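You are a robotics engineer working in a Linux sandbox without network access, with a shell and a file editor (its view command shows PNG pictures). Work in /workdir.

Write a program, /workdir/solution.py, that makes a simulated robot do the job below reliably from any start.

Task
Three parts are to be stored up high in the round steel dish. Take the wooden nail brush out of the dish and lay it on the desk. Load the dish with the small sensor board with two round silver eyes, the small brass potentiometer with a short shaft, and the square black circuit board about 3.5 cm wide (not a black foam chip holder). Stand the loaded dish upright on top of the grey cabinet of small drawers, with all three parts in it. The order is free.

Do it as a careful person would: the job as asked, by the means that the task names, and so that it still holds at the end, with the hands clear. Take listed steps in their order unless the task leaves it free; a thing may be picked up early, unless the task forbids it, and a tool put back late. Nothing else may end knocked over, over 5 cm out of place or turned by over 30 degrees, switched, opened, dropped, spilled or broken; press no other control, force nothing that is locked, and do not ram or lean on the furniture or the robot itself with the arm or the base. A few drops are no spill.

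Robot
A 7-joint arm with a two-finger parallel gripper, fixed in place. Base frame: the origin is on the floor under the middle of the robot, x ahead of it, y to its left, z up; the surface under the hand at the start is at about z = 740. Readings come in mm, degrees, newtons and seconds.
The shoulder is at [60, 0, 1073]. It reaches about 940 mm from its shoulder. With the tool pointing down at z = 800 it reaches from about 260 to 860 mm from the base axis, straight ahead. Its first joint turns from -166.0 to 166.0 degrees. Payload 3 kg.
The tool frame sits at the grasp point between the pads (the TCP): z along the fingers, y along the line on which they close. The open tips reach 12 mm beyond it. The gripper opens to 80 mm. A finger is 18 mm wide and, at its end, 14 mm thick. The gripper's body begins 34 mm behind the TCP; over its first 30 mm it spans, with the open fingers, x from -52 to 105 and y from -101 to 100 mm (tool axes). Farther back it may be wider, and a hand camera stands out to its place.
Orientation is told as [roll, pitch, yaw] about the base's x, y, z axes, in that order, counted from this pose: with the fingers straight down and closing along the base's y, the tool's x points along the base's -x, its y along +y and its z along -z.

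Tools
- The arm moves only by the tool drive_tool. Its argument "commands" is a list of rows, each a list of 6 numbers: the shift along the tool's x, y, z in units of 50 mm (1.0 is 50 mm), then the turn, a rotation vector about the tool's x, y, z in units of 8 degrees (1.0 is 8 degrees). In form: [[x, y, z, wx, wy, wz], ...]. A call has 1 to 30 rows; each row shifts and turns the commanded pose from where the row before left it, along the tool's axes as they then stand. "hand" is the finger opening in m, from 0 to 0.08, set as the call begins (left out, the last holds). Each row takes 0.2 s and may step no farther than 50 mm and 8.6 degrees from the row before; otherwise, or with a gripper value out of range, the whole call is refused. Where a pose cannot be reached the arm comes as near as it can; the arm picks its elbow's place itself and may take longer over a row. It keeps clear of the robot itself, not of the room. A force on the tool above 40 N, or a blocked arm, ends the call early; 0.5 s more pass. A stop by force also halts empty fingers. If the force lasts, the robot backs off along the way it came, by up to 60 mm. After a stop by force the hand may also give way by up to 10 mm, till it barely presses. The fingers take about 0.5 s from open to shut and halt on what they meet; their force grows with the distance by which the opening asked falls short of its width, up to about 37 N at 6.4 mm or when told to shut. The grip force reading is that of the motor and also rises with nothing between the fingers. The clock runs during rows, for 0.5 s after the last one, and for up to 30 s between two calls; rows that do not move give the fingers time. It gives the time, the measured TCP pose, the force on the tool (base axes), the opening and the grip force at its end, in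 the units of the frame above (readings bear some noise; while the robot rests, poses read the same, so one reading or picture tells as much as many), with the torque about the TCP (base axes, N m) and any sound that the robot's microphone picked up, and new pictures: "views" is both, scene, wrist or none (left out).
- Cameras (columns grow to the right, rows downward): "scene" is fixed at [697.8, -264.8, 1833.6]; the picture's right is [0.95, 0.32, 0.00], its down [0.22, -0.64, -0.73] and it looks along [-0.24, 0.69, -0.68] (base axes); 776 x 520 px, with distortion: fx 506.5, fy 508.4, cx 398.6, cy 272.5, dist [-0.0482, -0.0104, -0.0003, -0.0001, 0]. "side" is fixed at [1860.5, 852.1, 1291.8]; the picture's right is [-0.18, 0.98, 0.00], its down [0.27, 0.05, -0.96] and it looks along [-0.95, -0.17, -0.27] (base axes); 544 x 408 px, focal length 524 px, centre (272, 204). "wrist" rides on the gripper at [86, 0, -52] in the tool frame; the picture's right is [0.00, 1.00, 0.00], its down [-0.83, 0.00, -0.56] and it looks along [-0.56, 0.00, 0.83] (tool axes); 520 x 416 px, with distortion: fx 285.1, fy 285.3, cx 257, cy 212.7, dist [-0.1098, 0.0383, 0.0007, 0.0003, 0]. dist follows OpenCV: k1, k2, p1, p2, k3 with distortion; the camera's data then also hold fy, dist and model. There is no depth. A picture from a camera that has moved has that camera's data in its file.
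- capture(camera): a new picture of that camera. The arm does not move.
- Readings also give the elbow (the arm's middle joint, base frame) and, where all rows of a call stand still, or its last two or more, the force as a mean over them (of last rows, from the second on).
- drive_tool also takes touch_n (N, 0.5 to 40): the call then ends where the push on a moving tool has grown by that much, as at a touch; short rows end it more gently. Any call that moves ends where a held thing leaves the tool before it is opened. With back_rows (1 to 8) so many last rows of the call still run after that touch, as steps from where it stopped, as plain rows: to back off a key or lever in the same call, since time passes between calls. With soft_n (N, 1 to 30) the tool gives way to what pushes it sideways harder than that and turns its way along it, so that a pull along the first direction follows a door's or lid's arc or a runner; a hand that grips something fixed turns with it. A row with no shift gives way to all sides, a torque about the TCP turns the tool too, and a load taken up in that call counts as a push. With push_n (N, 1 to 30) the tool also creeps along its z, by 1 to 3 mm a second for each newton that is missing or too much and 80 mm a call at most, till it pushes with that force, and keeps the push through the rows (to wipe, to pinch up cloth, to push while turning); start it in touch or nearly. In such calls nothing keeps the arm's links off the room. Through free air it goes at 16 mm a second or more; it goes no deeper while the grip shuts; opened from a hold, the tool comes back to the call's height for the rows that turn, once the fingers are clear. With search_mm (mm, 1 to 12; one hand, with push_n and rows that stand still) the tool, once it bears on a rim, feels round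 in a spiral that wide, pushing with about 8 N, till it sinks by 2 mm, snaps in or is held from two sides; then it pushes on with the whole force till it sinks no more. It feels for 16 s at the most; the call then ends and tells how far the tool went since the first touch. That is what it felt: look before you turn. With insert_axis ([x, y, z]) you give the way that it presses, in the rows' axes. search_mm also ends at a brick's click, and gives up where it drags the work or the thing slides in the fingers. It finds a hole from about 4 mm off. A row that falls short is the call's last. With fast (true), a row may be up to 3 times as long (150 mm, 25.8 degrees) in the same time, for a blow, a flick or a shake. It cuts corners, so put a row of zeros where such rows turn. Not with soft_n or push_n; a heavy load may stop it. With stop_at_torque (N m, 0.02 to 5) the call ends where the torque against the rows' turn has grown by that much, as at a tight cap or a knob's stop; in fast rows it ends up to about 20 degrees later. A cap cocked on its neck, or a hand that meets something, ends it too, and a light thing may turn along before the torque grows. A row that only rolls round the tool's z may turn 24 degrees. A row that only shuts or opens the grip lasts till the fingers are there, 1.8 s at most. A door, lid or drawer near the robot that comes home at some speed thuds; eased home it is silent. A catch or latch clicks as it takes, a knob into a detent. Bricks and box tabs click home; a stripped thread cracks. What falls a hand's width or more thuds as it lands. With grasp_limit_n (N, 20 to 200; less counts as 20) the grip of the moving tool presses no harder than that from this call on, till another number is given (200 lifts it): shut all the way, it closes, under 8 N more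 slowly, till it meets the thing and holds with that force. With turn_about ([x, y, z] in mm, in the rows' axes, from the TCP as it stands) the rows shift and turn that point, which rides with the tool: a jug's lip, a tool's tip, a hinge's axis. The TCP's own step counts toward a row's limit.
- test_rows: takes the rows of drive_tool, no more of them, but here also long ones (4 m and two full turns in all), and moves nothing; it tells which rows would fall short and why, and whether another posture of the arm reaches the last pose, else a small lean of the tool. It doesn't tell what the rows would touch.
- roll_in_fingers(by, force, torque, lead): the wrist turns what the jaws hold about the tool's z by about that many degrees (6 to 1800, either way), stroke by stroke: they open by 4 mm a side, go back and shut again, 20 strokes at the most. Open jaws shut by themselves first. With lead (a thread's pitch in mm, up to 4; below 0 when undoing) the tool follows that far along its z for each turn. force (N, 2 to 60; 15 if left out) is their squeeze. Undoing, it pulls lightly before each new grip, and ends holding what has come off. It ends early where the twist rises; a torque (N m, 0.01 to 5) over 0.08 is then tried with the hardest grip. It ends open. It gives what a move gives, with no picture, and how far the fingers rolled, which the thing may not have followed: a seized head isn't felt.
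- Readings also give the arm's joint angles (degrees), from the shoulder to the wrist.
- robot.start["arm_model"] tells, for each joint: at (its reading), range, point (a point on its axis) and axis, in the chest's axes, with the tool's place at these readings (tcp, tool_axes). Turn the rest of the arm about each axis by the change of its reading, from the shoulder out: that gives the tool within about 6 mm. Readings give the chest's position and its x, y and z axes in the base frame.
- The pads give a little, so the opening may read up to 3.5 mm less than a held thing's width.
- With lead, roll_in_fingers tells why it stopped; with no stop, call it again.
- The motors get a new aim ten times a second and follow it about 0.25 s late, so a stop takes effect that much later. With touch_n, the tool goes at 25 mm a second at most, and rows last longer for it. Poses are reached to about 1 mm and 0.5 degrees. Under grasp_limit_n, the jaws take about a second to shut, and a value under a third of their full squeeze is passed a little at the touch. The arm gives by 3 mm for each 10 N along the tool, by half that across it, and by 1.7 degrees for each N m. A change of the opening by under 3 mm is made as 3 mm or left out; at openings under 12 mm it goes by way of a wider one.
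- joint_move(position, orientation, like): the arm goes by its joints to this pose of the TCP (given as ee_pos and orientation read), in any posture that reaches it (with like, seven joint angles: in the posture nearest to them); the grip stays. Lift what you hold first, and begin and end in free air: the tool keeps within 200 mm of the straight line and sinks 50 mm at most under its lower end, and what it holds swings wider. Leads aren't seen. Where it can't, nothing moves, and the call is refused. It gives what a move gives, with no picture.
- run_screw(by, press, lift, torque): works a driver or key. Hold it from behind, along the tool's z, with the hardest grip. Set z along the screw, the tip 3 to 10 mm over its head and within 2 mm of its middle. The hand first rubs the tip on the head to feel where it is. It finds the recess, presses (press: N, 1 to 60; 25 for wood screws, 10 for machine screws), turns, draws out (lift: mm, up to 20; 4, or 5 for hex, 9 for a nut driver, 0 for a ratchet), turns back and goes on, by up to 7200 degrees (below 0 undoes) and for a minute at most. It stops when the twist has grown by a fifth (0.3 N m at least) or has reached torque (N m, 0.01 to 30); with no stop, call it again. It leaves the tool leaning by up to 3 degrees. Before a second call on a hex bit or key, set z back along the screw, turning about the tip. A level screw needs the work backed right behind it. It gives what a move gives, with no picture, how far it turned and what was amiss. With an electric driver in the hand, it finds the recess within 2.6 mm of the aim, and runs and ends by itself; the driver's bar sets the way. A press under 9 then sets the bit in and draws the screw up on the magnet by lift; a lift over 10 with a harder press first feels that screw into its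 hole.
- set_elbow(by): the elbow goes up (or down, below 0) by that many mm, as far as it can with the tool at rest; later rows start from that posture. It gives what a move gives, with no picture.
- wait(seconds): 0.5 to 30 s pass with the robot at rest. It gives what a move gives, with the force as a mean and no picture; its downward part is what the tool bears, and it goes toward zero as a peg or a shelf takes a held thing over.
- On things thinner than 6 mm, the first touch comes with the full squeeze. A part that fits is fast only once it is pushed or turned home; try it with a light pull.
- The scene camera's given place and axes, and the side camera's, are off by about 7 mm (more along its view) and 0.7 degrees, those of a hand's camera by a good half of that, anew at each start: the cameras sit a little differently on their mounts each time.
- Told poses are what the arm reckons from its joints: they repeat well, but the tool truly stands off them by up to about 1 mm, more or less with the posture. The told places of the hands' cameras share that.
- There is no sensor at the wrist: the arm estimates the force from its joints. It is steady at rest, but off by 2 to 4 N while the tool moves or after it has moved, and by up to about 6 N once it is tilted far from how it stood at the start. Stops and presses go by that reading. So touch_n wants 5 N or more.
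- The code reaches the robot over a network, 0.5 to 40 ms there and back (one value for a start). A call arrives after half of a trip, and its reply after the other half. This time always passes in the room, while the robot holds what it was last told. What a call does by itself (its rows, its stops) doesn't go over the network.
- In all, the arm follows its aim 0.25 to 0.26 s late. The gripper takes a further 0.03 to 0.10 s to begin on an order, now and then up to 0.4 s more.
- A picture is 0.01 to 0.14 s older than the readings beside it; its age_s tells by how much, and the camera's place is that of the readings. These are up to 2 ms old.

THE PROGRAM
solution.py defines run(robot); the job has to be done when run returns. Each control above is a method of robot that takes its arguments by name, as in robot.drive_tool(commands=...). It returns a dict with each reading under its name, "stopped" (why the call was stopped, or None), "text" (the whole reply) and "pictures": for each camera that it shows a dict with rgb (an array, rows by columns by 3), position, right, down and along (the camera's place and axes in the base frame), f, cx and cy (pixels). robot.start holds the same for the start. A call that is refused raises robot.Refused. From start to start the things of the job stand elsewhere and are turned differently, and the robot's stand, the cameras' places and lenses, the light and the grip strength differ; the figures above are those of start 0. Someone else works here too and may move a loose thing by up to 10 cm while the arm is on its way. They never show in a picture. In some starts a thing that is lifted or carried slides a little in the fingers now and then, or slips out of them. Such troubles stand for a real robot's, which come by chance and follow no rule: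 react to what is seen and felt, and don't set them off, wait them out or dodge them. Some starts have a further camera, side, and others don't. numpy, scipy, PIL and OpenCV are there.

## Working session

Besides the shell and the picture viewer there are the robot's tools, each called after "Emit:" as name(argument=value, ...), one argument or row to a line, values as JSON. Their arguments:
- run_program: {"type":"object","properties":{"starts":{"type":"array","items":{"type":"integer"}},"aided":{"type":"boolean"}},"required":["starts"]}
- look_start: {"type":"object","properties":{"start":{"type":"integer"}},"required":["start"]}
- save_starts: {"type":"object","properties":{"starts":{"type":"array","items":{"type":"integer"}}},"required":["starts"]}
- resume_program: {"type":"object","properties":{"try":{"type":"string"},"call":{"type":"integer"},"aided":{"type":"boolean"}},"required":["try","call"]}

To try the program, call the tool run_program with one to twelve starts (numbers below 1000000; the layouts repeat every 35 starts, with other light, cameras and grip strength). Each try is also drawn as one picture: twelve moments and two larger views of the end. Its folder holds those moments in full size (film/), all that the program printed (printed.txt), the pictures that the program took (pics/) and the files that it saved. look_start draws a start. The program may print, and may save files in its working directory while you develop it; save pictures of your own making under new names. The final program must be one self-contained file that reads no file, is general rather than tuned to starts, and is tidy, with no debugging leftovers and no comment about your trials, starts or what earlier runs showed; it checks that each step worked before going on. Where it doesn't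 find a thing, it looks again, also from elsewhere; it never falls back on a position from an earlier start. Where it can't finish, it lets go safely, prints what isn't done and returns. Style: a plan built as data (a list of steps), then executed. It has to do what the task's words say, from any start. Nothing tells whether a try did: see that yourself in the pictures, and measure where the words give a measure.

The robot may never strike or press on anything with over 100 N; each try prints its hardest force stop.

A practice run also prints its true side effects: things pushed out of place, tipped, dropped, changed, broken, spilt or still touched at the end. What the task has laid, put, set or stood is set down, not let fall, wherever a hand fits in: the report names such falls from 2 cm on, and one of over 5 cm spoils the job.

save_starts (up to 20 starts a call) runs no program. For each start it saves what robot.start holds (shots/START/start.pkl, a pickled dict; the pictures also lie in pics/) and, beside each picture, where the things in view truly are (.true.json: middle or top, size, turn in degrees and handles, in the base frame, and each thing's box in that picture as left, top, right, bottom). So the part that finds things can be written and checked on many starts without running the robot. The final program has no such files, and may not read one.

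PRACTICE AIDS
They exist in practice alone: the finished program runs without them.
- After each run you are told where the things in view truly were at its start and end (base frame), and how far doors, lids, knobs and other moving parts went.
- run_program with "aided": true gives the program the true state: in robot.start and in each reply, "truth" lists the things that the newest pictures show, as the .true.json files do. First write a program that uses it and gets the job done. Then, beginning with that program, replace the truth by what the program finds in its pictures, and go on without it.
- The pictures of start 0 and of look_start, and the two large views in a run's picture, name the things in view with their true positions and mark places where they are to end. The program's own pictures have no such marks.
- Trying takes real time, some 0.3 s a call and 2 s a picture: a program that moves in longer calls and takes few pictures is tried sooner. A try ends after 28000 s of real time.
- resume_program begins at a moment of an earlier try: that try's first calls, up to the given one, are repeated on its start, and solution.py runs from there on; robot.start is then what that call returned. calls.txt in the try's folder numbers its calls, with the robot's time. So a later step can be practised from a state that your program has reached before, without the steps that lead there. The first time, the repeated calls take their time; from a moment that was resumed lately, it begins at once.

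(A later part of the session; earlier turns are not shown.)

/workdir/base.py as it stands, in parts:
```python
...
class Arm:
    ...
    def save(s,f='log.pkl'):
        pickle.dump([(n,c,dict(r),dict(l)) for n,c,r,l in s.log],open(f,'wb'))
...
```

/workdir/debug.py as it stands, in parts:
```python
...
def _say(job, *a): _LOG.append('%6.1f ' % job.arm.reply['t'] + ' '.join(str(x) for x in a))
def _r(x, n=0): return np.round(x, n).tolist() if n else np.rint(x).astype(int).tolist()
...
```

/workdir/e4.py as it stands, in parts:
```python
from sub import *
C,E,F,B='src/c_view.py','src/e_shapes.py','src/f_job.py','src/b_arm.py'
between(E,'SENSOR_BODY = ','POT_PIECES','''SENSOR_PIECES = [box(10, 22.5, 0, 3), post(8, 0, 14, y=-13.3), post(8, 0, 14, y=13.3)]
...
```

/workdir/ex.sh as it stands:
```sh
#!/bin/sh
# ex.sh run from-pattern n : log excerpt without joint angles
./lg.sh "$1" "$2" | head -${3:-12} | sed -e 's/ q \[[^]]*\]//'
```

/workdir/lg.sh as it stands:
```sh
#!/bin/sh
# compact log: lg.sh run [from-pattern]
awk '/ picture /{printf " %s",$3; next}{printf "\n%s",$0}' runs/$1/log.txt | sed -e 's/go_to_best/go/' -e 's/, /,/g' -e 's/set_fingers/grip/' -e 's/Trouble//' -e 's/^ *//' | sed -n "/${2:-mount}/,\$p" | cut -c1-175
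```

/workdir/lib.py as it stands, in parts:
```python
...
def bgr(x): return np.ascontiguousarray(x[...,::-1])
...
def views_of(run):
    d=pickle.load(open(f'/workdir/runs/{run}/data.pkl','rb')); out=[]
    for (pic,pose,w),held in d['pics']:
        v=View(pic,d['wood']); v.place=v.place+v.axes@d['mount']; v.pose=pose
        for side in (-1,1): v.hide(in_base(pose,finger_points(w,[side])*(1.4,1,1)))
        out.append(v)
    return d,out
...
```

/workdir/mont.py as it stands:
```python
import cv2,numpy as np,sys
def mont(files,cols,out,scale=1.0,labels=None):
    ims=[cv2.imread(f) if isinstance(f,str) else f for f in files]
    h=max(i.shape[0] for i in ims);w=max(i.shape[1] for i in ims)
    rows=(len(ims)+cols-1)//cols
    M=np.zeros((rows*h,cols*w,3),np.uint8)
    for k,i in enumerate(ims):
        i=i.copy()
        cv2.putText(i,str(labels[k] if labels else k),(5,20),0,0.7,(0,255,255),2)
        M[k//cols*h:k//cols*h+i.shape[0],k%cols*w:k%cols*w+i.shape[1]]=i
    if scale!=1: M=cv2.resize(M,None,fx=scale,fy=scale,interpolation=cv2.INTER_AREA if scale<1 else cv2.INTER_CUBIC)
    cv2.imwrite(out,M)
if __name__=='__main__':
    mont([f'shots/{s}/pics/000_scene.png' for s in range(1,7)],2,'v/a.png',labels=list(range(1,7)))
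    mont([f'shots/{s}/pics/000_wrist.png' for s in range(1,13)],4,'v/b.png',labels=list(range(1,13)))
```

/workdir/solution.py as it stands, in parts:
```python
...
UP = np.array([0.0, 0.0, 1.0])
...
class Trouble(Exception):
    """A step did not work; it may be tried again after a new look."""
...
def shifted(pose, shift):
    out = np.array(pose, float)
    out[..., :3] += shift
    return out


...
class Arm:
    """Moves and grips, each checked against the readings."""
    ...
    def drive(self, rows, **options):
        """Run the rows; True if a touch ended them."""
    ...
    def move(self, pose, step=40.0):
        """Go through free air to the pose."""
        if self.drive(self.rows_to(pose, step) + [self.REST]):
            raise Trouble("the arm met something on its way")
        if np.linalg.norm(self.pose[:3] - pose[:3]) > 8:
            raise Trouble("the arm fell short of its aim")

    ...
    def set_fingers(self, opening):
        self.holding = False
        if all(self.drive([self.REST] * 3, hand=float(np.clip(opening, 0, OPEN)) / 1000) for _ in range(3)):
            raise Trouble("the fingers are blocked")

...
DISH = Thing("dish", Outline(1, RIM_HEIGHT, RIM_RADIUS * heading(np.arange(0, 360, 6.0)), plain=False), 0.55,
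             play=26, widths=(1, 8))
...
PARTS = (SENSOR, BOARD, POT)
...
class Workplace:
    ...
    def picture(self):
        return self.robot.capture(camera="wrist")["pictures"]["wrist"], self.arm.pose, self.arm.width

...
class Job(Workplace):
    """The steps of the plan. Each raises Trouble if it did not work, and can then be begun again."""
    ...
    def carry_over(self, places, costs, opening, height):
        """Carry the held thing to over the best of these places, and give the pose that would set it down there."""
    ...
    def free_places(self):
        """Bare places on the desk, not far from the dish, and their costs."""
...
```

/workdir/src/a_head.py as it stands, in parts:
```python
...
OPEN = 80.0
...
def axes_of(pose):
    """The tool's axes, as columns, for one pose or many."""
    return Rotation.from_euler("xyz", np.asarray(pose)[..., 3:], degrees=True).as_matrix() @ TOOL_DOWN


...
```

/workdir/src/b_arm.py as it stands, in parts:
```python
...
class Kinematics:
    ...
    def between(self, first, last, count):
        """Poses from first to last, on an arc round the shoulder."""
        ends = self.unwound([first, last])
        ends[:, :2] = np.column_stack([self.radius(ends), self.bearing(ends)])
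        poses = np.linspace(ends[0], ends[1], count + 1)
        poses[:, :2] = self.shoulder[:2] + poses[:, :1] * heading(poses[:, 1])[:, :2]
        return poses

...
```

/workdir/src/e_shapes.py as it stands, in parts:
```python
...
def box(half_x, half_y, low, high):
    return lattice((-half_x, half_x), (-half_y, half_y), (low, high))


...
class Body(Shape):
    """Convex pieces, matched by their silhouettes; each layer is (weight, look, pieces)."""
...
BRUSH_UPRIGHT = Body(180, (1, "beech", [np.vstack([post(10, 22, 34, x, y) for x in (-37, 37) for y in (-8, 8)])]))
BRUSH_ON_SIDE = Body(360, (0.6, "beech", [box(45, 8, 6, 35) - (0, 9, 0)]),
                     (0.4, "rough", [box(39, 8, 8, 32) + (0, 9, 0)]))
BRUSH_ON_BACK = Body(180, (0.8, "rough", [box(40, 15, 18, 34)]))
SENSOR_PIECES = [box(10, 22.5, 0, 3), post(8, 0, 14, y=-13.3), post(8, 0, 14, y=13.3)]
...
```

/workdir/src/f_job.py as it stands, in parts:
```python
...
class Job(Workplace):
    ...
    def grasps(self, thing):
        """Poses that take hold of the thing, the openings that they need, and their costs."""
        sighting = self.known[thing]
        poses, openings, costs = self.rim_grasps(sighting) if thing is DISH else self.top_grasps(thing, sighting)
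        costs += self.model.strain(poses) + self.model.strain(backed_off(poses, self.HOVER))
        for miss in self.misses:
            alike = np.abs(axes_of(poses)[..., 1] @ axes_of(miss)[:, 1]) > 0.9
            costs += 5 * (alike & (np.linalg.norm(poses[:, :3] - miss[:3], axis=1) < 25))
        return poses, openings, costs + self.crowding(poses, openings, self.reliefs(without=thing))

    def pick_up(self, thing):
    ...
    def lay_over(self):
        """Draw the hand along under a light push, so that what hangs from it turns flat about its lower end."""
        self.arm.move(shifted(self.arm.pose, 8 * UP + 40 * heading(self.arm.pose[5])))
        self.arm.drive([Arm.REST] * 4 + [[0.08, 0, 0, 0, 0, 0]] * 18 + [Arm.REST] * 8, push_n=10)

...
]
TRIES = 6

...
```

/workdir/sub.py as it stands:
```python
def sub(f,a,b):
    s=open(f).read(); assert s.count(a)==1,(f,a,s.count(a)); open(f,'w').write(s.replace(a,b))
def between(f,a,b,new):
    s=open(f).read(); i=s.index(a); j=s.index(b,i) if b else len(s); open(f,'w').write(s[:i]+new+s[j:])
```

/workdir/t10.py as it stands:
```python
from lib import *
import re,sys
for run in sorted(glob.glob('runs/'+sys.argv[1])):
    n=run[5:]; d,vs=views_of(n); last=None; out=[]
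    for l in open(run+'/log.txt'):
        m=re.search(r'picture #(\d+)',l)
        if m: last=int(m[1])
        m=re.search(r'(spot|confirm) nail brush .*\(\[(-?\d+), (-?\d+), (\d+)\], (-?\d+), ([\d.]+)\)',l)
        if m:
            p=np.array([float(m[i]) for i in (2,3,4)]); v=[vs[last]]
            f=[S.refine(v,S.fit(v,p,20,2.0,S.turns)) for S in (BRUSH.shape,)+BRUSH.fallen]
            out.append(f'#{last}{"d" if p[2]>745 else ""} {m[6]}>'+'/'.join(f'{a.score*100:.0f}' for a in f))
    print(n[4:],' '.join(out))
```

Emit:
run_program(
  starts=[58,55,49],
)

```text
start 58: the program ran to its end; ended at 177 s after 112 calls; force stops 0; side effects: none; picture: runs/020_start58/film.png
truly, at the start (base frame, mm): nail brush middle [390.0, -250.0, 771.0], turned -90.0 degrees; electronics desk top [500.0, -530.0, 740.0], turned -90.0 degrees; distance sensor middle [300.0, -429.0, 747.0], turned 103.0 degrees; parts dish top [390.0, -250.0, 754.0], turned -90.0 degrees; brass potentiometer middle [382.0, -678.0, 748.0], turned -63.0 degrees; stepper driver board middle [485.0, -542.0, 744.0], turned -125.0 degrees; steel parts dish middle [390.0, -250.0, 761.0], turned -90.0 degrees; small parts cabinet top top [885.0, -40.0, 1040.0], turned -90.0 degrees
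truly, at the end (base frame, mm): nail brush middle [390.0, -259.0, 771.0], turned -93.0 degrees; electronics desk top [500.0, -530.0, 740.0], turned -90.0 degrees; distance sensor middle [300.0, -429.0, 747.0], turned 103.0 degrees; parts dish top [391.0, -250.0, 754.0], turned -90.0 degrees; brass potentiometer middle [382.0, -678.0, 748.0], turned -63.0 degrees; stepper driver board middle [485.0, -542.0, 744.0], turned -125.0 degrees; steel parts dish middle [391.0, -250.0, 761.0], turned -90.0 degrees; small parts cabinet top top [885.0, -40.0, 1040.0], turned -90.0 degrees; supply lead plug middle [563.0, -231.0, 768.0], turned -90.0 degrees; LED lamp board middle [555.0, -250.0, 749.0], turned -90.0 degrees; supply lead middle [632.0, -260.0, 760.0]; soldering iron middle [556.0, -464.0, 780.0], turned -90.0 degrees; iron stand middle [555.0, -478.0, 763.0], turned -90.0 degrees; iron cord middle [633.0, -375.0, 751.0]; cross screwdriver middle [625.0, -100.0, 755.0], turned -86.0 degrees; driver chip middle [483.0, -535.0, 747.0], turned -125.0 degrees
truly, parts that move: top left small parts cabinet drawer slides from 0 (shut) to 125 (open) mm: 0 at the start, 0 to 0 on the way, 0 at the end; top second small parts cabinet drawer slides from 0 (shut) to 125 (open) mm: 0 at the start, 0 to 0 on the way, 0 at the end; top third small parts cabinet drawer slides from 0 (shut) to 125 (open) mm: 0 at the start, 0 to 0 on the way, 0 at the end; second second small parts cabinet drawer slides from 0 (shut) to 125 (open) mm: 0 at the start, 0 to 0 on the way, 0 at the end; top right small parts cabinet drawer slides from 0 (shut) to 125 (open) mm: 0 at the start, 0 to 0 on the way, 0 at the end; supply power key slides from 0 (shut) to 2 (open) mm: -0 at the start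, -0 to -0 on the way, -0 at the end; second right small parts cabinet drawer slides from 0 (shut) to 125 (open) mm: 0 at the start, 0 to 0 on the way, 0 at the end; voltage dial turns from 0 (shut) to 270 (open) degrees: 0 at the start, 0 to 0 on the way, 0 at the end
Trying to lay the nail brush on the desk: it slipped out of the fingers.
Trying to lay the nail brush on the desk: it slipped out of the fingers.
Trying to lay the nail brush on the desk: the hand met something over the nail brush.
Trying to lay the nail brush on the desk: the hand met something over the nail brush.
Trying to lay the nail brush on the desk: the hand met something over the nail brush.
Trying to lay the nail brush on the desk: the hand met something over the nail brush.
Not done: lay the nail brush on the desk; put the sensor board in the dish; put the black board in the dish; put the potentiometer in the dish; see that nothing is spilt; stand the dish on the cabinet; check the dish on the cabinet.

start 55: the program ran to its end; ended at 357 s after 214 calls; force stops 0; side effects: none; picture: runs/020_start55/film.png
truly, at the start (base frame, mm): nail brush middle [200.0, 390.0, 771.0], turned 0.0 degrees; electronics desk top [480.0, 500.0, 740.0], turned 0.0 degrees; distance sensor middle [504.0, 309.0, 747.0], turned 84.0 degrees; parts dish top [200.0, 390.0, 754.0], turned 0.0 degrees; brass potentiometer middle [623.0, 429.0, 748.0], turned -165.0 degrees; stepper driver board middle [531.0, 473.0, 744.0], turned -38.0 degrees; steel parts dish middle [200.0, 390.0, 761.0], turned 0.0 degrees; small parts cabinet top top [-10.0, 885.0, 1040.0], turned 0.0 degrees
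truly, at the end (base frame, mm): nail brush middle [410.0, 401.0, 757.0], turned 0.0 degrees; electronics desk top [480.0, 500.0, 740.0], turned 0.0 degrees; distance sensor middle [-36.0, 907.0, 1061.0], turned -124.0 degrees; parts dish top [-15.0, 882.0, 1054.0], turned 138.0 degrees; brass potentiometer middle [-42.0, 855.0, 1063.0], turned -28.0 degrees; stepper driver board middle [-5.0, 873.0, 1058.0], turned 121.0 degrees; steel parts dish middle [-15.0, 882.0, 1061.0], turned 138.0 degrees; small parts cabinet top top [-10.0, 885.0, 1040.0], turned 0.0 degrees; brass potentiometer shaft middle [-30.0, 854.0, 1062.0], turned to 0.0 degrees (shut 0.0, open 300.0); driver chip middle [3.0, 872.0, 1061.0], turned 121.0 degrees; top third small parts cabinet drawer middle [39.0, 880.0, 988.0], slid to 0.0 (shut 0.0, open 125.0); top second small parts cabinet drawer middle [-58.0, 880.0, 988.0], slid to 0.0 (shut 0.0, open 125.0); top right small parts cabinet drawer middle [136.0, 880.0, 988.0], slid to 0.0 (shut 0.0, open 125.0); top left small parts cabinet drawer middle [-155.0, 880.0, 988.0], slid to 0.0 (shut 0.0, open 125.0); second third small parts cabinet drawer middle [39.0, 880.0, 915.0], slid to 0.0 (shut 0.0, open 125.0); second second small parts cabinet drawer middle [-58.0, 880.0, 915.0], slid to 0.0 (shut 0.0, open 125.0)
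truly, parts that move: top third small parts cabinet drawer slides from 0 (shut) to 125 (open) mm: 0 at the start, 0 to 0 on the way, 0 at the end; top second small parts cabinet drawer slides from 0 (shut) to 125 (open) mm: 0 at the start, 0 to 0 on the way, 0 at the end; top right small parts cabinet drawer slides from 0 (shut) to 125 (open) mm: 0 at the start, 0 to 0 on the way, 0 at the end; top left small parts cabinet drawer slides from 0 (shut) to 125 (open) mm: 0 at the start, 0 to 0 on the way, 0 at the end; second third small parts cabinet drawer slides from 0 (shut) to 125 (open) mm: 0 at the start, 0 to 0 on the way, 0 at the end; second second small parts cabinet drawer slides from 0 (shut) to 125 (open) mm: 0 at the start, 0 to 0 on the way, 0 at the end; second right small parts cabinet drawer slides from 0 (shut) to 125 (open) mm: 0 at the start, 0 to 0 on the way, 0 at the end; fan rotor turns from 0 (shut) to 360 (open) degrees: 0 at the start, 0 to 0 on the way, 0 at the end
Trying to put the sensor board in the dish: the hand met something over the sensor board.
Trying to put the sensor board in the dish: it slipped out of the fingers.
Trying to put the black board in the dish: it slipped out of the fingers.
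Done: the brush lies on the desk and the loaded dish stands on the cabinet.

start 49: the program ran to its end; ended at 420 s after 247 calls; force stops 0; side effects: none; picture: runs/020_start49/film.png
truly, at the start (base frame, mm): nail brush middle [200.0, 390.0, 771.0], turned 0.0 degrees; electronics desk top [480.0, 500.0, 740.0], turned 0.0 degrees; distance sensor middle [619.0, 455.0, 747.0], turned 168.0 degrees; parts dish top [200.0, 390.0, 754.0], turned 0.0 degrees; brass potentiometer middle [497.0, 294.0, 748.0], turned -165.0 degrees; stepper driver board middle [604.0, 335.0, 744.0], turned -57.0 degrees; steel parts dish middle [200.0, 390.0, 761.0], turned 0.0 degrees; small parts cabinet top top [-10.0, 885.0, 1040.0], turned 0.0 degrees
truly, at the end (base frame, mm): nail brush middle [437.0, 400.0, 757.0], turned 0.0 degrees; electronics desk top [480.0, 500.0, 740.0], turned 0.0 degrees; distance sensor middle [-17.0, 903.0, 1061.0], turned -146.0 degrees; parts dish top [-5.0, 883.0, 1054.0], turned 104.0 degrees; brass potentiometer middle [-21.0, 849.0, 1062.0], turned -21.0 degrees; stepper driver board middle [19.0, 880.0, 1058.0], turned -22.0 degrees; steel parts dish middle [-5.0, 883.0, 1061.0], turned 104.0 degrees; small parts cabinet top top [-10.0, 885.0, 1040.0], turned 0.0 degrees; brass potentiometer shaft middle [-9.0, 849.0, 1062.0], turned to 0.0 degrees (shut 0.0, open 300.0); driver chip middle [12.0, 876.0, 1061.0], turned -22.0 degrees; top third small parts cabinet drawer middle [39.0, 880.0, 988.0], slid to 0.0 (shut 0.0, open 125.0); top second small parts cabinet drawer middle [-58.0, 880.0, 988.0], slid to 0.0 (shut 0.0, open 125.0); top right small parts cabinet drawer middle [136.0, 880.0, 988.0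], slid to 0.0 (shut 0.0, open 125.0); top left small parts cabinet drawer middle [-155.0, 880.0, 988.0], slid to 0.0 (shut 0.0, open 125.0); second third small parts cabinet drawer middle [39.0, 880.0, 915.0], slid to 0.0 (shut 0.0, open 125.0); second second small parts cabinet drawer middle [-58.0, 880.0, 915.0], slid to 0.0 (shut 0.0, open 125.0)
truly, parts that move: top second small parts cabinet drawer slides from 0 (shut) to 125 (open) mm: 0 at the start, 0 to 0 on the way, 0 at the end; top left small parts cabinet drawer slides from 0 (shut) to 125 (open) mm: 0 at the start, 0 to 0 on the way, 0 at the end; top third small parts cabinet drawer slides from 0 (shut) to 125 (open) mm: 0 at the start, 0 to 0 on the way, 0 at the end; second second small parts cabinet drawer slides from 0 (shut) to 125 (open) mm: 0 at the start, 0 to 0 on the way, 0 at the end; second left small parts cabinet drawer slides from 0 (shut) to 125 (open) mm: 0 at the start, 0 to 0 on the way, 0 at the end; second third small parts cabinet drawer slides from 0 (shut) to 125 (open) mm: 0 at the start, 0 to 0 on the way, 0 at the end; top right small parts cabinet drawer slides from 0 (shut) to 125 (open) mm: 0 at the start, 0 to 0 on the way, 0 at the end; third second small parts cabinet drawer slides from 0 (shut) to 125 (open) mm: 0 at the start, 0 to 0 on the way, 0 at the end
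Trying to put the sensor board in the dish: the sensor board is no longer where it was.
Trying to put the black board in the dish: it slipped out of the fingers.
Trying to put the black board in the dish: it slipped out of the fingers.
Done: the brush lies on the desk and the loaded dish stands on the cabinet.
```

```bash
cd /workdir && ./ex.sh 020_start58 "spot dish" 50 | cut -c1-140; python -c "
from lib import *
d,vs=views_of('020_start58')
mont([bgr(vs[i].rgb)[20:340,90:470] for i in range(14,22)],4,'v/a.png',0.9)
"
```

```text
80.2 spot dish ([392,-248,740],0,0.83)
80.2 contents 2256 new 2256
80.2 spot nail brush ([389,-249,754],89,0.49)
85.4 go [390,-249,836,0,0,-91] cost 0.7
86.7 grip 58 -> 57.9 #13
86.7 confirm nail brush [0.8,0.5,0.0] ([390,-249,754],89,0.49)
94.6 feel False at [389.8,-249.1,778.5] aim [390.1,-248.7,778.0] F [-1.9,1.6,0.7] w 57.9
95.9 grip 0 -> 35.5
97.6 STOP drive_tool {} | stopped in row 7: the held thing left the tool; the commanded pose is now the measured one | 
97.6 move RAISED ('it slipped out of the fingers') [390,-249,849,0,0,-90] [-26,4,-10,154,2,21,52] stopped in row 7: the held thing left the 
100.2 go [392,-236,974,0,18,-90] cost 1.6 #14
100.2 spot dish ([391,-247,740],1,0.79)
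100.2 contents 1544 new 1544
100.2 spot nail brush ([369,-250,754],87,0.66)
105.3 go [369,-256,836,0,6,-93] cost 6.6
106.8 grip 58 -> 57.8 #15
106.8 confirm nail brush [0.0,0.8,0.0] ([369,-249,754],89,0.55)
114.7 feel False at [368.6,-249.4,778.9] aim [369.1,-250.1,778.7] F [-0.5,1.0,1.3] w 57.8
116.0 grip 0 -> 35.5
118.3 STOP drive_tool {} | stopped in row 10: the held thing left the tool; the commanded pose is now the measured on | heard: thud
118.3 move RAISED ('it slipped out of the fingers') [369,-250,879,0,5,-91] [-25,-2,-15,155,6,31,46] stopped in row 10: the held thing left t
121.0 go [390,-314,978,0,24,-91] cost 0.2 #16
121.0 spot dish ([393,-248,740],0,0.82)
121.0 contents 3012 new 3012
121.0 spot nail brush ([396,-261,754],81,0.37)
124.7 go [396,-261,837,0,0,-100] cost 0.7
126.2 grip 58 -> 57.8 #17
126.2 confirm nail brush [4.8,3.3,0.0] ([400,-258,754],88,0.36)
132.3 feel True at [400.7,-258.0,793.8] aim [400.4,-257.5,778.0] F [0.3,2.1,1.9] w 57.8
136.8 go [394,-237,974,0,18,-91] cost 1.6 #18
136.8 spot dish ([393,-248,740],0,0.79)
136.8 contents 2436 new 2436
136.8 spot nail brush ([394,-259,754],84,0.37)
140.3 go [394,-259,836,0,0,-96] cost 5.6
141.4 grip 58 -> 57.8 #19
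141.4 confirm nail brush [6.0,1.3,0.0] ([400,-258,754],88,0.35)
147.2 feel True at [400.4,-258.2,793.6] aim [399.9,-257.5,778.0] F [-0.5,1.0,1.9] w 57.8
150.9 go [393,-315,978,0,24,-91] cost 0.2 #20
150.9 spot dish ([392,-247,740],0,0.82)
150.9 contents 3120 new 3120
150.9 spot nail brush ([396,-261,754],81,0.38)
154.6 go [396,-261,836,0,0,-99] cost 10.7
155.7 grip 58 -> 57.8 #21
155.7 confirm nail brush [4.8,3.3,0.0] ([401,-258,754],88,0.36)
161.8 feel True at [400.8,-257.9,793.6] aim [400.6,-257.7,778.0] F [-0.5,0.8,1.8] w 57.8
165.5 go [392,-237,974,0,18,-90] cost 1.6 #22
165.5 spot dish ([393,-248,740],0,0.8)
165.5 contents 2536 new 2536
165.5 spot nail brush ([396,-259,754],82,0.38)
169.2 go [395,-259,836,0,0,-98] cost 15.7
```

View /workdir/v/a.png

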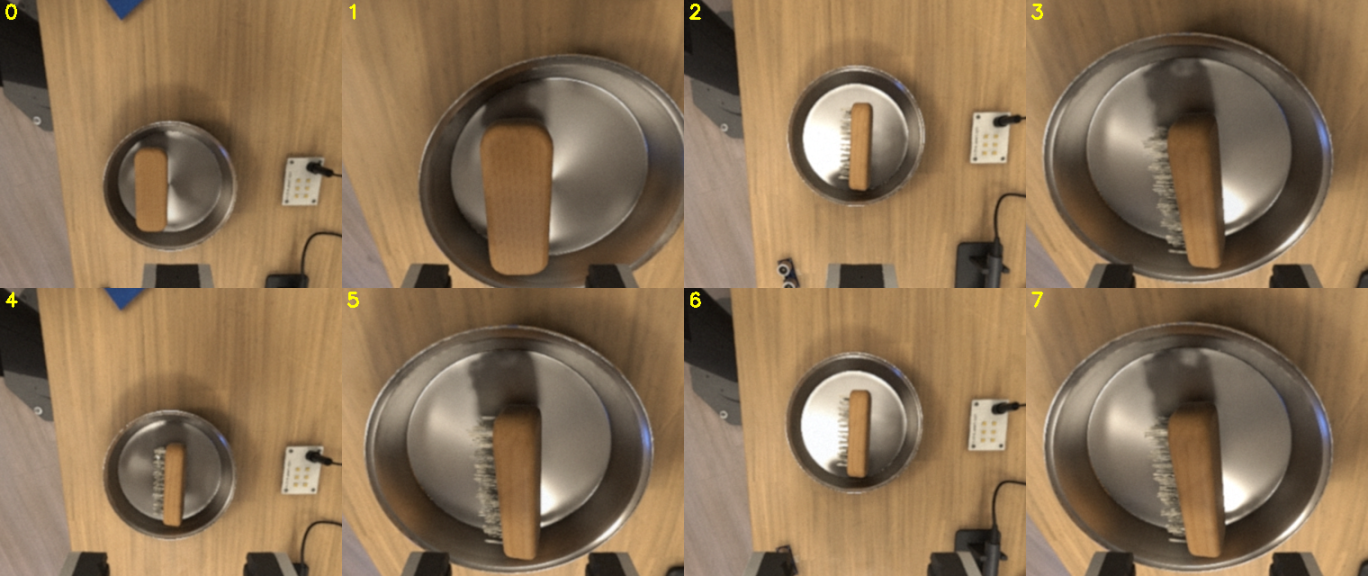

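```bash
cd /workdir && cat > e5.py <<'EOF'
from sub import *
C,E,F,B='src/c_view.py','src/e_shapes.py','src/f_job.py','src/b_arm.py'
between(E,'BRUSH_ON_SIDE = ','BRUSH_ON_BACK','''BRUSH_ON_SIDE = Body(360, (0.9, "beech", [box(45, 9, 6, 35) - (0, 8, 0)]),
                     (0.3, "rough", [box(39, 7, 8, 32) + (0, 10, 0)]))
''')
sub(F,'''        for miss in self.misses:
            alike = np.abs(axes_of(poses)[..., 1] @ axes_of(miss)[:, 1]) > 0.9
            costs += 5 * (alike & (np.linalg.norm(poses[:, :3] - miss[:3], axis=1) < 25))
''','''        for miss in self.misses:
            alike = np.abs(axes_of(poses)[..., 1] @ axes_of(miss)[:, 1]) > 0.9
            alike &= np.linalg.norm(poses[:, :3] - miss[:3], axis=1) < 25
            costs, openings = costs + 5 * alike, np.minimum(openings + 7 * alike, OPEN)
''')
sub(F,'TRIES = 6','TRIES = 8')
EOF
python e5.py; sed -i "s/'\/'.join(f'{a.score\*100:.0f}' for a in f))/'\/'.join(f'{a.score*100:.0f}' for a in f)+(f'@{f[1].place[:2].round()}{f[1].yaw:.0f}' if f[1].score>f[0].score else ''))/" t10.py; python t10.py '019_start5[2578]'; python t10.py '020_*'
```

```text
start52 #12d 0.31>31/25/10 #13d 0.39>39/20/15 #15 0.38>38/21/6
start55 #12d 0.32>32/23/9 #13d 0.63>63/34/5 #14d 0.34>38/57/38@[198. 412.]173 #15d 0.37>37/59/25@[202. 411.]173 #16d 0.27>27/52/27@[199. 414.]173 #17d 0.36>36/56/18@[203. 412.]173 #19 0.3>30/50/26@[409. 401.]177
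start57 #12d 0.27>27/23/8 #13d 0.61>61/32/5 #15 0.35>35/17/2
start58 #12d 0.49>49/31/13 #13d 0.49>48/26/13 #19 0.26>11/13/29@[ 606. -482.]273 #20 0.29>10/14/31@[ 638. -458.]194 #21 0.24>20/17/34
start49 #12d 0.47>47/28/16 #13d 0.41>41/18/12 #15 0.37>37/19/6
start55 #12d 0.32>32/23/9 #13d 0.63>63/34/7 #15 0.33>33/16/3
start58 #12d 0.49>49/31/13 #13d 0.49>48/29/12 #14d 0.66>66/33/27 #15d 0.55>55/29/11 #16d 0.37>37/53/24@[ 388. -259.]87 #17d 0.36>37/49/19@[ 386. -259.]87 #18d 0.37>37/52/25@[ 388. -252.]89 #19d 0.35>35/51/16@[ 387. -254.]86 #20d 0.38>38/54/25@[ 389. -259.]87 #21d 0.36>36/50/20@[ 387. -255.]87 #22d 0.38>38/50/22@[ 388. -254.]87 #23d 0.35>35/51/16@[ 386. -255.]86
```

```bash
cd /workdir && cat > sab.py <<'EOF'

# ---- development only: mishaps of my own making, to exercise the recovery
_pick = Job.pick_up
_seen = set()
def _drop(job, thing, tilt, up=0):
    a = job.arm
    a.move(shifted(a.pose, up * UP) + [0, 0, 0, tilt[0], tilt[1], 0])
    a.set_fingers(OPEN if thing is not DISH else 30); a.set_fingers(0)
    _say(job, 'SABOTAGE drop', thing.name, _r(a.pose))
    raise Trouble('dropped on purpose')
def _pick2(job, thing):
    rng = np.random.default_rng(int(abs(job.robot.start['ee_pos'][0]) * 10) + len(_seen))
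    mode = MODES.get(thing.name) if thing not in _seen else None
    if mode == 'hang':
        top = Job.top_grasps
        def off(thing, s):
            p, o, c = top(thing, s); p[:, :3] += axes_of(p)[..., 0] * 30; return p, o, c
        Job.top_grasps = staticmethod(off)
    try: _pick(job, thing)
    finally:
        if mode == 'hang': Job.top_grasps = staticmethod(top)
    _seen.add(thing)
    if mode == 'hang':
        a = job.arm; w = a.width
        a.drive([Arm.REST] * 8, hand=(w + 0.6) / 1000); a.drive([Arm.REST] * 4, hand=0.0)
        job.load_points = job.load_points - [job.load_points[0, 0], 0, 0]
        _say(job, 'SABOTAGE hang', a.width); job.picture()
    if mode == 'drop':
        _drop(job, thing, rng.uniform(-35, 35, 2) if thing is not DISH else (0, 0), 30 if thing in PARTS else 0)
    if mode == 'away':
        job.carry_over(*job.free_places(), 60, 100); _drop(job, thing, (rng.choice([-40, 40]), 0))
Job.pick_up = _pick2
EOF
cat > mks.sh <<'EOF'
#!/bin/sh
cd /workdir; (cat src/[a-z]_*.py debug.py sab.py; echo "MODES = $1") > solution.py; python -c "import solution" && wc -l solution.py
EOF
chmod +x mks.sh; ./mks.sh "{'nail brush':'hang','dish':'drop'}"
```

```text
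1253 solution.py
```

Emit:
run_program(
  starts=[25,26],
)

```text
start 25: the program ran to its end; ended at 583 s after 374 calls; force stops 0; side effects: none; picture: runs/021_start25/film.png
truly, at the start (base frame, mm): nail brush middle [250.0, 390.0, 771.0], turned 0.0 degrees; electronics desk top [530.0, 500.0, 740.0], turned 0.0 degrees; distance sensor middle [474.0, 320.0, 747.0], turned -90.0 degrees; parts dish top [250.0, 390.0, 754.0], turned 0.0 degrees; brass potentiometer middle [358.0, 345.0, 748.0], turned -121.0 degrees; stepper driver board middle [508.0, 477.0, 744.0], turned 124.0 degrees; steel parts dish middle [250.0, 390.0, 761.0], turned 0.0 degrees; small parts cabinet top top [40.0, 885.0, 1040.0], turned 0.0 degrees
truly, at the end (base frame, mm): nail brush middle [602.0, 376.0, 757.0], turned 0.0 degrees; electronics desk top [530.0, 500.0, 740.0], turned 0.0 degrees; distance sensor middle [21.0, 904.0, 1061.0], turned -137.0 degrees; parts dish top [36.0, 880.0, 1054.0], turned -68.0 degrees; brass potentiometer middle [7.0, 862.0, 1063.0], turned -84.0 degrees; stepper driver board middle [64.0, 886.0, 1058.0], turned 2.0 degrees; steel parts dish middle [36.0, 880.0, 1061.0], turned -68.0 degrees; small parts cabinet top top [40.0, 885.0, 1040.0], turned 0.0 degrees; brass potentiometer shaft middle [13.0, 852.0, 1062.0], turned to 0.0 degrees (shut 0.0, open 300.0); driver chip middle [60.0, 880.0, 1061.0], turned 2.0 degrees; top second small parts cabinet drawer middle [-8.0, 880.0, 988.0], slid to 0.0 (shut 0.0, open 125.0); top third small parts cabinet drawer middle [89.0, 880.0, 988.0], slid to 0.0 (shut 0.0, open 125.0); top left small parts cabinet drawer middle [-105.0, 880.0, 988.0], slid to 0.0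 (shut 0.0, open 125.0); top right small parts cabinet drawer middle [186.0, 880.0, 988.0], slid to 0.0 (shut 0.0, open 125.0); second second small parts cabinet drawer middle [-8.0, 880.0, 915.0], slid to 0.0 (shut 0.0, open 125.0); second third small parts cabinet drawer middle [89.0, 880.0, 915.0], slid to 0.0 (shut 0.0, open 125.0)
truly, parts that move: top second small parts cabinet drawer slides from 0 (shut) to 125 (open) mm: 0 at the start, 0 to 0 on the way, 0 at the end; top third small parts cabinet drawer slides from 0 (shut) to 125 (open) mm: 0 at the start, 0 to 0 on the way, 0 at the end; top left small parts cabinet drawer slides from 0 (shut) to 125 (open) mm: 0 at the start, 0 to 0 on the way, 0 at the end; second second small parts cabinet drawer slides from 0 (shut) to 125 (open) mm: 0 at the start, 0 to 0 on the way, 0 at the end; second third small parts cabinet drawer slides from 0 (shut) to 125 (open) mm: 0 at the start, 0 to 0 on the way, 0 at the end; top right small parts cabinet drawer slides from 0 (shut) to 125 (open) mm: 0 at the start, 0 to 0 on the way, 0 at the end; second right small parts cabinet drawer slides from 0 (shut) to 125 (open) mm: 0 at the start, 0 to 0 on the way, 0 at the end; supply power key slides from 0 (shut) to 2 (open) mm: -0 at the start, -0 to -0 on the way, -0 at the end
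Trying to lay the nail brush on the desk: it slipped out of the fingers.
Trying to stand the dish on the cabinet: dropped on purpose.
Done: the brush lies on the desk and the loaded dish stands on the cabinet.

start 26: the program ran to its end; ended at 629 s after 420 calls; force stops 0; side effects: none; picture: runs/021_start26/film.png
truly, at the start (base frame, mm): nail brush middle [170.0, -382.0, 771.0], turned -135.0 degrees; electronics desk top [49.0, -658.0, 740.0], turned -135.0 degrees; distance sensor middle [94.0, -575.0, 747.0], turned 41.0 degrees; parts dish top [170.0, -382.0, 754.0], turned -135.0 degrees; brass potentiometer middle [-14.0, -417.0, 748.0], turned -146.0 degrees; stepper driver board middle [-11.0, -568.0, 744.0], turned 104.0 degrees; steel parts dish middle [170.0, -382.0, 761.0], turned -135.0 degrees; small parts cabinet top top [668.0, -583.0, 1040.0], turned -135.0 degrees
truly, at the end (base frame, mm): nail brush middle [-92.0, -680.0, 757.0], turned -137.0 degrees; electronics desk top [49.0, -658.0, 740.0], turned -135.0 degrees; distance sensor middle [659.0, -565.0, 1061.0], turned -19.0 degrees; parts dish top [661.0, -585.0, 1054.0], turned 163.0 degrees; brass potentiometer middle [670.0, -606.0, 1062.0], turned -142.0 degrees; stepper driver board middle [642.0, -593.0, 1058.0], turned 44.0 degrees; steel parts dish middle [661.0, -585.0, 1061.0], turned 163.0 degrees; small parts cabinet top top [668.0, -583.0, 1040.0], turned -135.0 degrees; driver chip middle [643.0, -600.0, 1061.0], turned 44.0 degrees; brass potentiometer shaft middle [665.0, -616.0, 1058.0], turned to -0.0 degrees (shut 0.0, open 300.0); top third small parts cabinet drawer middle [630.0, -614.0, 988.0], slid to 0.0 (shut 0.0,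 open 125.0); top second small parts cabinet drawer middle [699.0, -545.0, 988.0], slid to 0.0 (shut 0.0, open 125.0); top right small parts cabinet drawer middle [562.0, -683.0, 988.0], slid to 0.0 (shut 0.0, open 125.0); top left small parts cabinet drawer middle [767.0, -477.0, 988.0], slid to 0.0 (shut 0.0, open 125.0); second third small parts cabinet drawer middle [630.0, -614.0, 915.0], slid to 0.0 (shut 0.0, open 125.0); second second small parts cabinet drawer middle [699.0, -545.0, 915.0], slid to 0.0 (shut 0.0, open 125.0)
truly, parts that move: top second small parts cabinet drawer slides from 0 (shut) to 125 (open) mm: 0 at the start, 0 to 0 on the way, 0 at the end; top left small parts cabinet drawer slides from 0 (shut) to 125 (open) mm: 0 at the start, 0 to 0 on the way, 0 at the end; top third small parts cabinet drawer slides from 0 (shut) to 125 (open) mm: 0 at the start, 0 to 0 on the way, 0 at the end; top right small parts cabinet drawer slides from 0 (shut) to 125 (open) mm: 0 at the start, 0 to 0 on the way, 0 at the end; second right small parts cabinet drawer slides from 0 (shut) to 125 (open) mm: 0 at the start, 0 to 0 on the way, 0 at the end; supply power key slides from 0 (shut) to 2 (open) mm: -0 at the start, -0 to -0 on the way, -0 at the end; second third small parts cabinet drawer slides from 0 (shut) to 125 (open) mm: 0 at the start, 0 to 0 on the way, 0 at the end; heat dial turns from 0 (shut) to 270 (open) degrees: 0 at the start, 0 to 0 on the way, 0 at the end
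Trying to lay the nail brush on the desk: it slipped out of the fingers.
Trying to stand the dish on the cabinet: dropped on purpose.
Done: the brush lies on the desk and the loaded dish stands on the cabinet.
```

```bash
cd /workdir && for s in 25 26; do ./ex.sh 021_start$s "SABOTAGE hang" 14 | cut -c1-130; echo ...; ./ex.sh 021_start$s "SABOTAGE drop" 200 | grep -E "spot|SAB|guess|cont|survey" | cut -c1-90 | awk '{printf "%s; ",$0}' | sed -e 's/spot //g' -e 's/[0-9]*\.[0-9] //g'; echo; done
```

```text
...
SABOTAGE drop dish [313,412,820,20,0,110]; dish ([248,385,740],0,0.82); contents 2772 new 20; survey mount [2.9,2.7,-10.7]; sensor board None; sensor board None; guesses sensor board [[270,554],[230,554],[744,676],[10,620]]; sensor board None; sensor board None; sensor board None; sensor board None; sensor board None; sensor board None; sensor board None; sensor board None; black board None; black board None; guesses black board [[746,676],[80,624],[16,620],[234,546]]; black board None; black board None; black board None; black board None; black board None; black board None; black board None; black board None; potentiometer None; potentiometer None; guesses potentiometer [[786,528],[788,570],[870,526]]; potentiometer None; potentiometer None; potentiometer None; potentiometer None; potentiometer None; potentiometer None; dish ([249,386,740],0,0.83); dish ([34,883,1040],-1,0.8); contents 3764 new 1988; 
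...
SABOTAGE drop dish [105,-404,818,20,0,-70]; dish ([171,-377,740],0,0.82); contents 3672 new 76; survey mount [-0.6,4.5,6.0]; sensor board None; sensor board None; guesses sensor board [[500,-372],[268,-512],[300,-480],[-8,-960]]; sensor board None; sensor board None; sensor board None; sensor board None; sensor board None; sensor board None; sensor board None; sensor board None; black board None; black board None; guesses black board [[20,-936],[-8,-964],[448,-432],[496,-376]]; black board None; black board None; black board None; black board None; black board None; black board None; black board None; black board None; potentiometer None; potentiometer None; guesses potentiometer [[-112,-858],[-174,-918],[-92,-898],[2,-968]]; potentiometer None; potentiometer None; potentiometer None; potentiometer None; potentiometer None; potentiometer None; potentiometer None; potentiometer None; dish ([171,-380,740],0,0.81); dish ([664,-581,1040],0,0.79); contents 3908 new 656; 
```

```bash
cd /workdir && for s in 25 26; do ./ex.sh 021_start$s "slipped" 12 | grep -E "spot|confirm|feel|grip 0" | cut -c1-110; done; cat > solution.py <<'EOF'
import numpy as np
from PIL import Image
R=[0.0]*6
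def run(robot):
    P=[]
    def go(rows,pic=True,**k):
        r=robot.drive_tool(commands=rows,**k); print(r['ee_pos'],r['orientation'],r['ft_force'],r['width'],r['stopped'],r['t'])
        if pic: P.append(robot.capture(camera='wrist')['pictures']['wrist']['rgb'])
        return r
    go([[0,0,-0.2,0,0,0]]*2+[R])
    go([[0,0,0.07,0,0,0]]*20,touch_n=6.5,pic=False)
    go([[-0.4,0,-0.08,0,0,0]]*2+[R],pic=False)
    go([R]*4+[[0.08,0,0,0,0,0]]*18+[R]*8,push_n=10)
    go([[0,0,-0.016,0,0,0],R],pic=False)
    go([R]*3,hand=0.058,pic=False)
    go([[0,0,-0.24,0,0,0]]*5+[R])
    Image.fromarray(np.hstack(P)).save('lay.png')
EOF
```

```text
(no output)
```

Emit:
resume_program(
  try="019_start58",
  call=60,
)

```text
start 58: the program ran to its end; ended at 118 s after 10 calls; force stops 0; side effects: none; picture: runs/022_start58/film.png
truly, at the start (base frame, mm): nail brush middle [390.0, -250.0, 771.0], turned -90.0 degrees; electronics desk top [500.0, -530.0, 740.0], turned -90.0 degrees; distance sensor middle [300.0, -429.0, 747.0], turned 103.0 degrees; parts dish top [390.0, -250.0, 754.0], turned -90.0 degrees; brass potentiometer middle [382.0, -678.0, 748.0], turned -63.0 degrees; stepper driver board middle [485.0, -542.0, 744.0], turned -125.0 degrees; steel parts dish middle [390.0, -250.0, 761.0], turned -90.0 degrees; small parts cabinet top top [885.0, -40.0, 1040.0], turned -90.0 degrees
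truly, at the end (base frame, mm): nail brush middle [364.0, -571.0, 757.0], turned -89.0 degrees; electronics desk top [500.0, -530.0, 740.0], turned -90.0 degrees; distance sensor middle [300.0, -429.0, 747.0], turned 103.0 degrees; parts dish top [390.0, -250.0, 754.0], turned -90.0 degrees; brass potentiometer middle [382.0, -678.0, 748.0], turned -63.0 degrees; stepper driver board middle [485.0, -542.0, 744.0], turned -125.0 degrees; steel parts dish middle [390.0, -250.0, 761.0], turned -90.0 degrees; small parts cabinet top top [885.0, -40.0, 1040.0], turned -90.0 degrees; black jumper cap middle [476.0, -551.0, 747.0], turned -125.0 degrees; driver chip middle [483.0, -535.0, 747.0], turned -125.0 degrees; soldering iron middle [556.0, -464.0, 780.0], turned -90.0 degrees; iron stand middle [555.0, -478.0, 763.0], turned -90.0 degrees; green rechargeable cell middle [546.0, -700.0, 748.0], turned -90.0 degrees; orange rechargeable cell middle [561.0, -700.0, 748.0], turned -90.0 degrees; cell tray middle [570.0, -700.0, 744.0], turned -90.0 degrees; blue rechargeable cell middle [576.0, -700.0, 748.0], turned -90.0 degrees
truly, parts that move: top second small parts cabinet drawer slides from 0 (shut) to 125 (open) mm: 0 at the start, 0 to 0 on the way, 0 at the end; top right small parts cabinet drawer slides from 0 (shut) to 125 (open) mm: 0 at the start, 0 to 0 on the way, 0 at the end; second right small parts cabinet drawer slides from 0 (shut) to 125 (open) mm: 0 at the start, 0 to 0 on the way, 0 at the end; supply power key slides from 0 (shut) to 2 (open) mm: -0 at the start, -0 to -0 on the way, -0 at the end; top third small parts cabinet drawer slides from 0 (shut) to 125 (open) mm: 0 at the start, 0 to 0 on the way, 0 at the end; top left small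 parts cabinet drawer slides from 0 (shut) to 125 (open) mm: 0 at the start, 0 to 0 on the way, 0 at the end; voltage dial turns from 0 (shut) to 270 (open) degrees: 0 at the start, 0 to 0 on the way, 0 at the end
[364.2, -561.3, 843.0] [-0.3, 0.1, -89.0] [1.2, 1.2, 0.1] 35.4 None 104.2
[364.4, -560.6, 823.1] [-0.3, 0.1, -89.0] [-1.3, 2.4, 1.5] 35.4 stopped in row 7: the force on the tool changed by as much as was asked; the commanded pose now lies on the row's line, as far along as the tool got 106.3
[364.1, -600.5, 831.5] [-0.3, 0.1, -89.0] [1.5, 1.1, 0.1] 35.4 None 107.4
[363.4, -528.3, 784.2] [-0.2, -0.2, -88.9] [-0.5, 0.4, 2.1] 35.4 None 113.9
[363.3, -528.2, 784.2] [-0.3, -0.2, -89.0] [-0.6, 0.6, 0.4] 35.4 None 114.8
[363.4, -528.2, 784.2] [-0.3, -0.2, -88.9] [-0.5, 0.4, 0.3] 58.2 None 116.1
[363.3, -528.3, 844.4] [-0.2, -0.2, -88.9] [-0.2, 1.4, 0.5] 58.2 None 117.8
```

```bash
cd /workdir && python - <<'EOF'
from sub import *
sub('src/f_job.py','[Arm.REST] * 8, push_n=10','[Arm.REST] * 26, push_n=10')
EOF
./mks.sh "{'nail brush':'away','sensor board':'drop','black board':'drop','potentiometer':'drop'}"
```

```text
1253 solution.py
```

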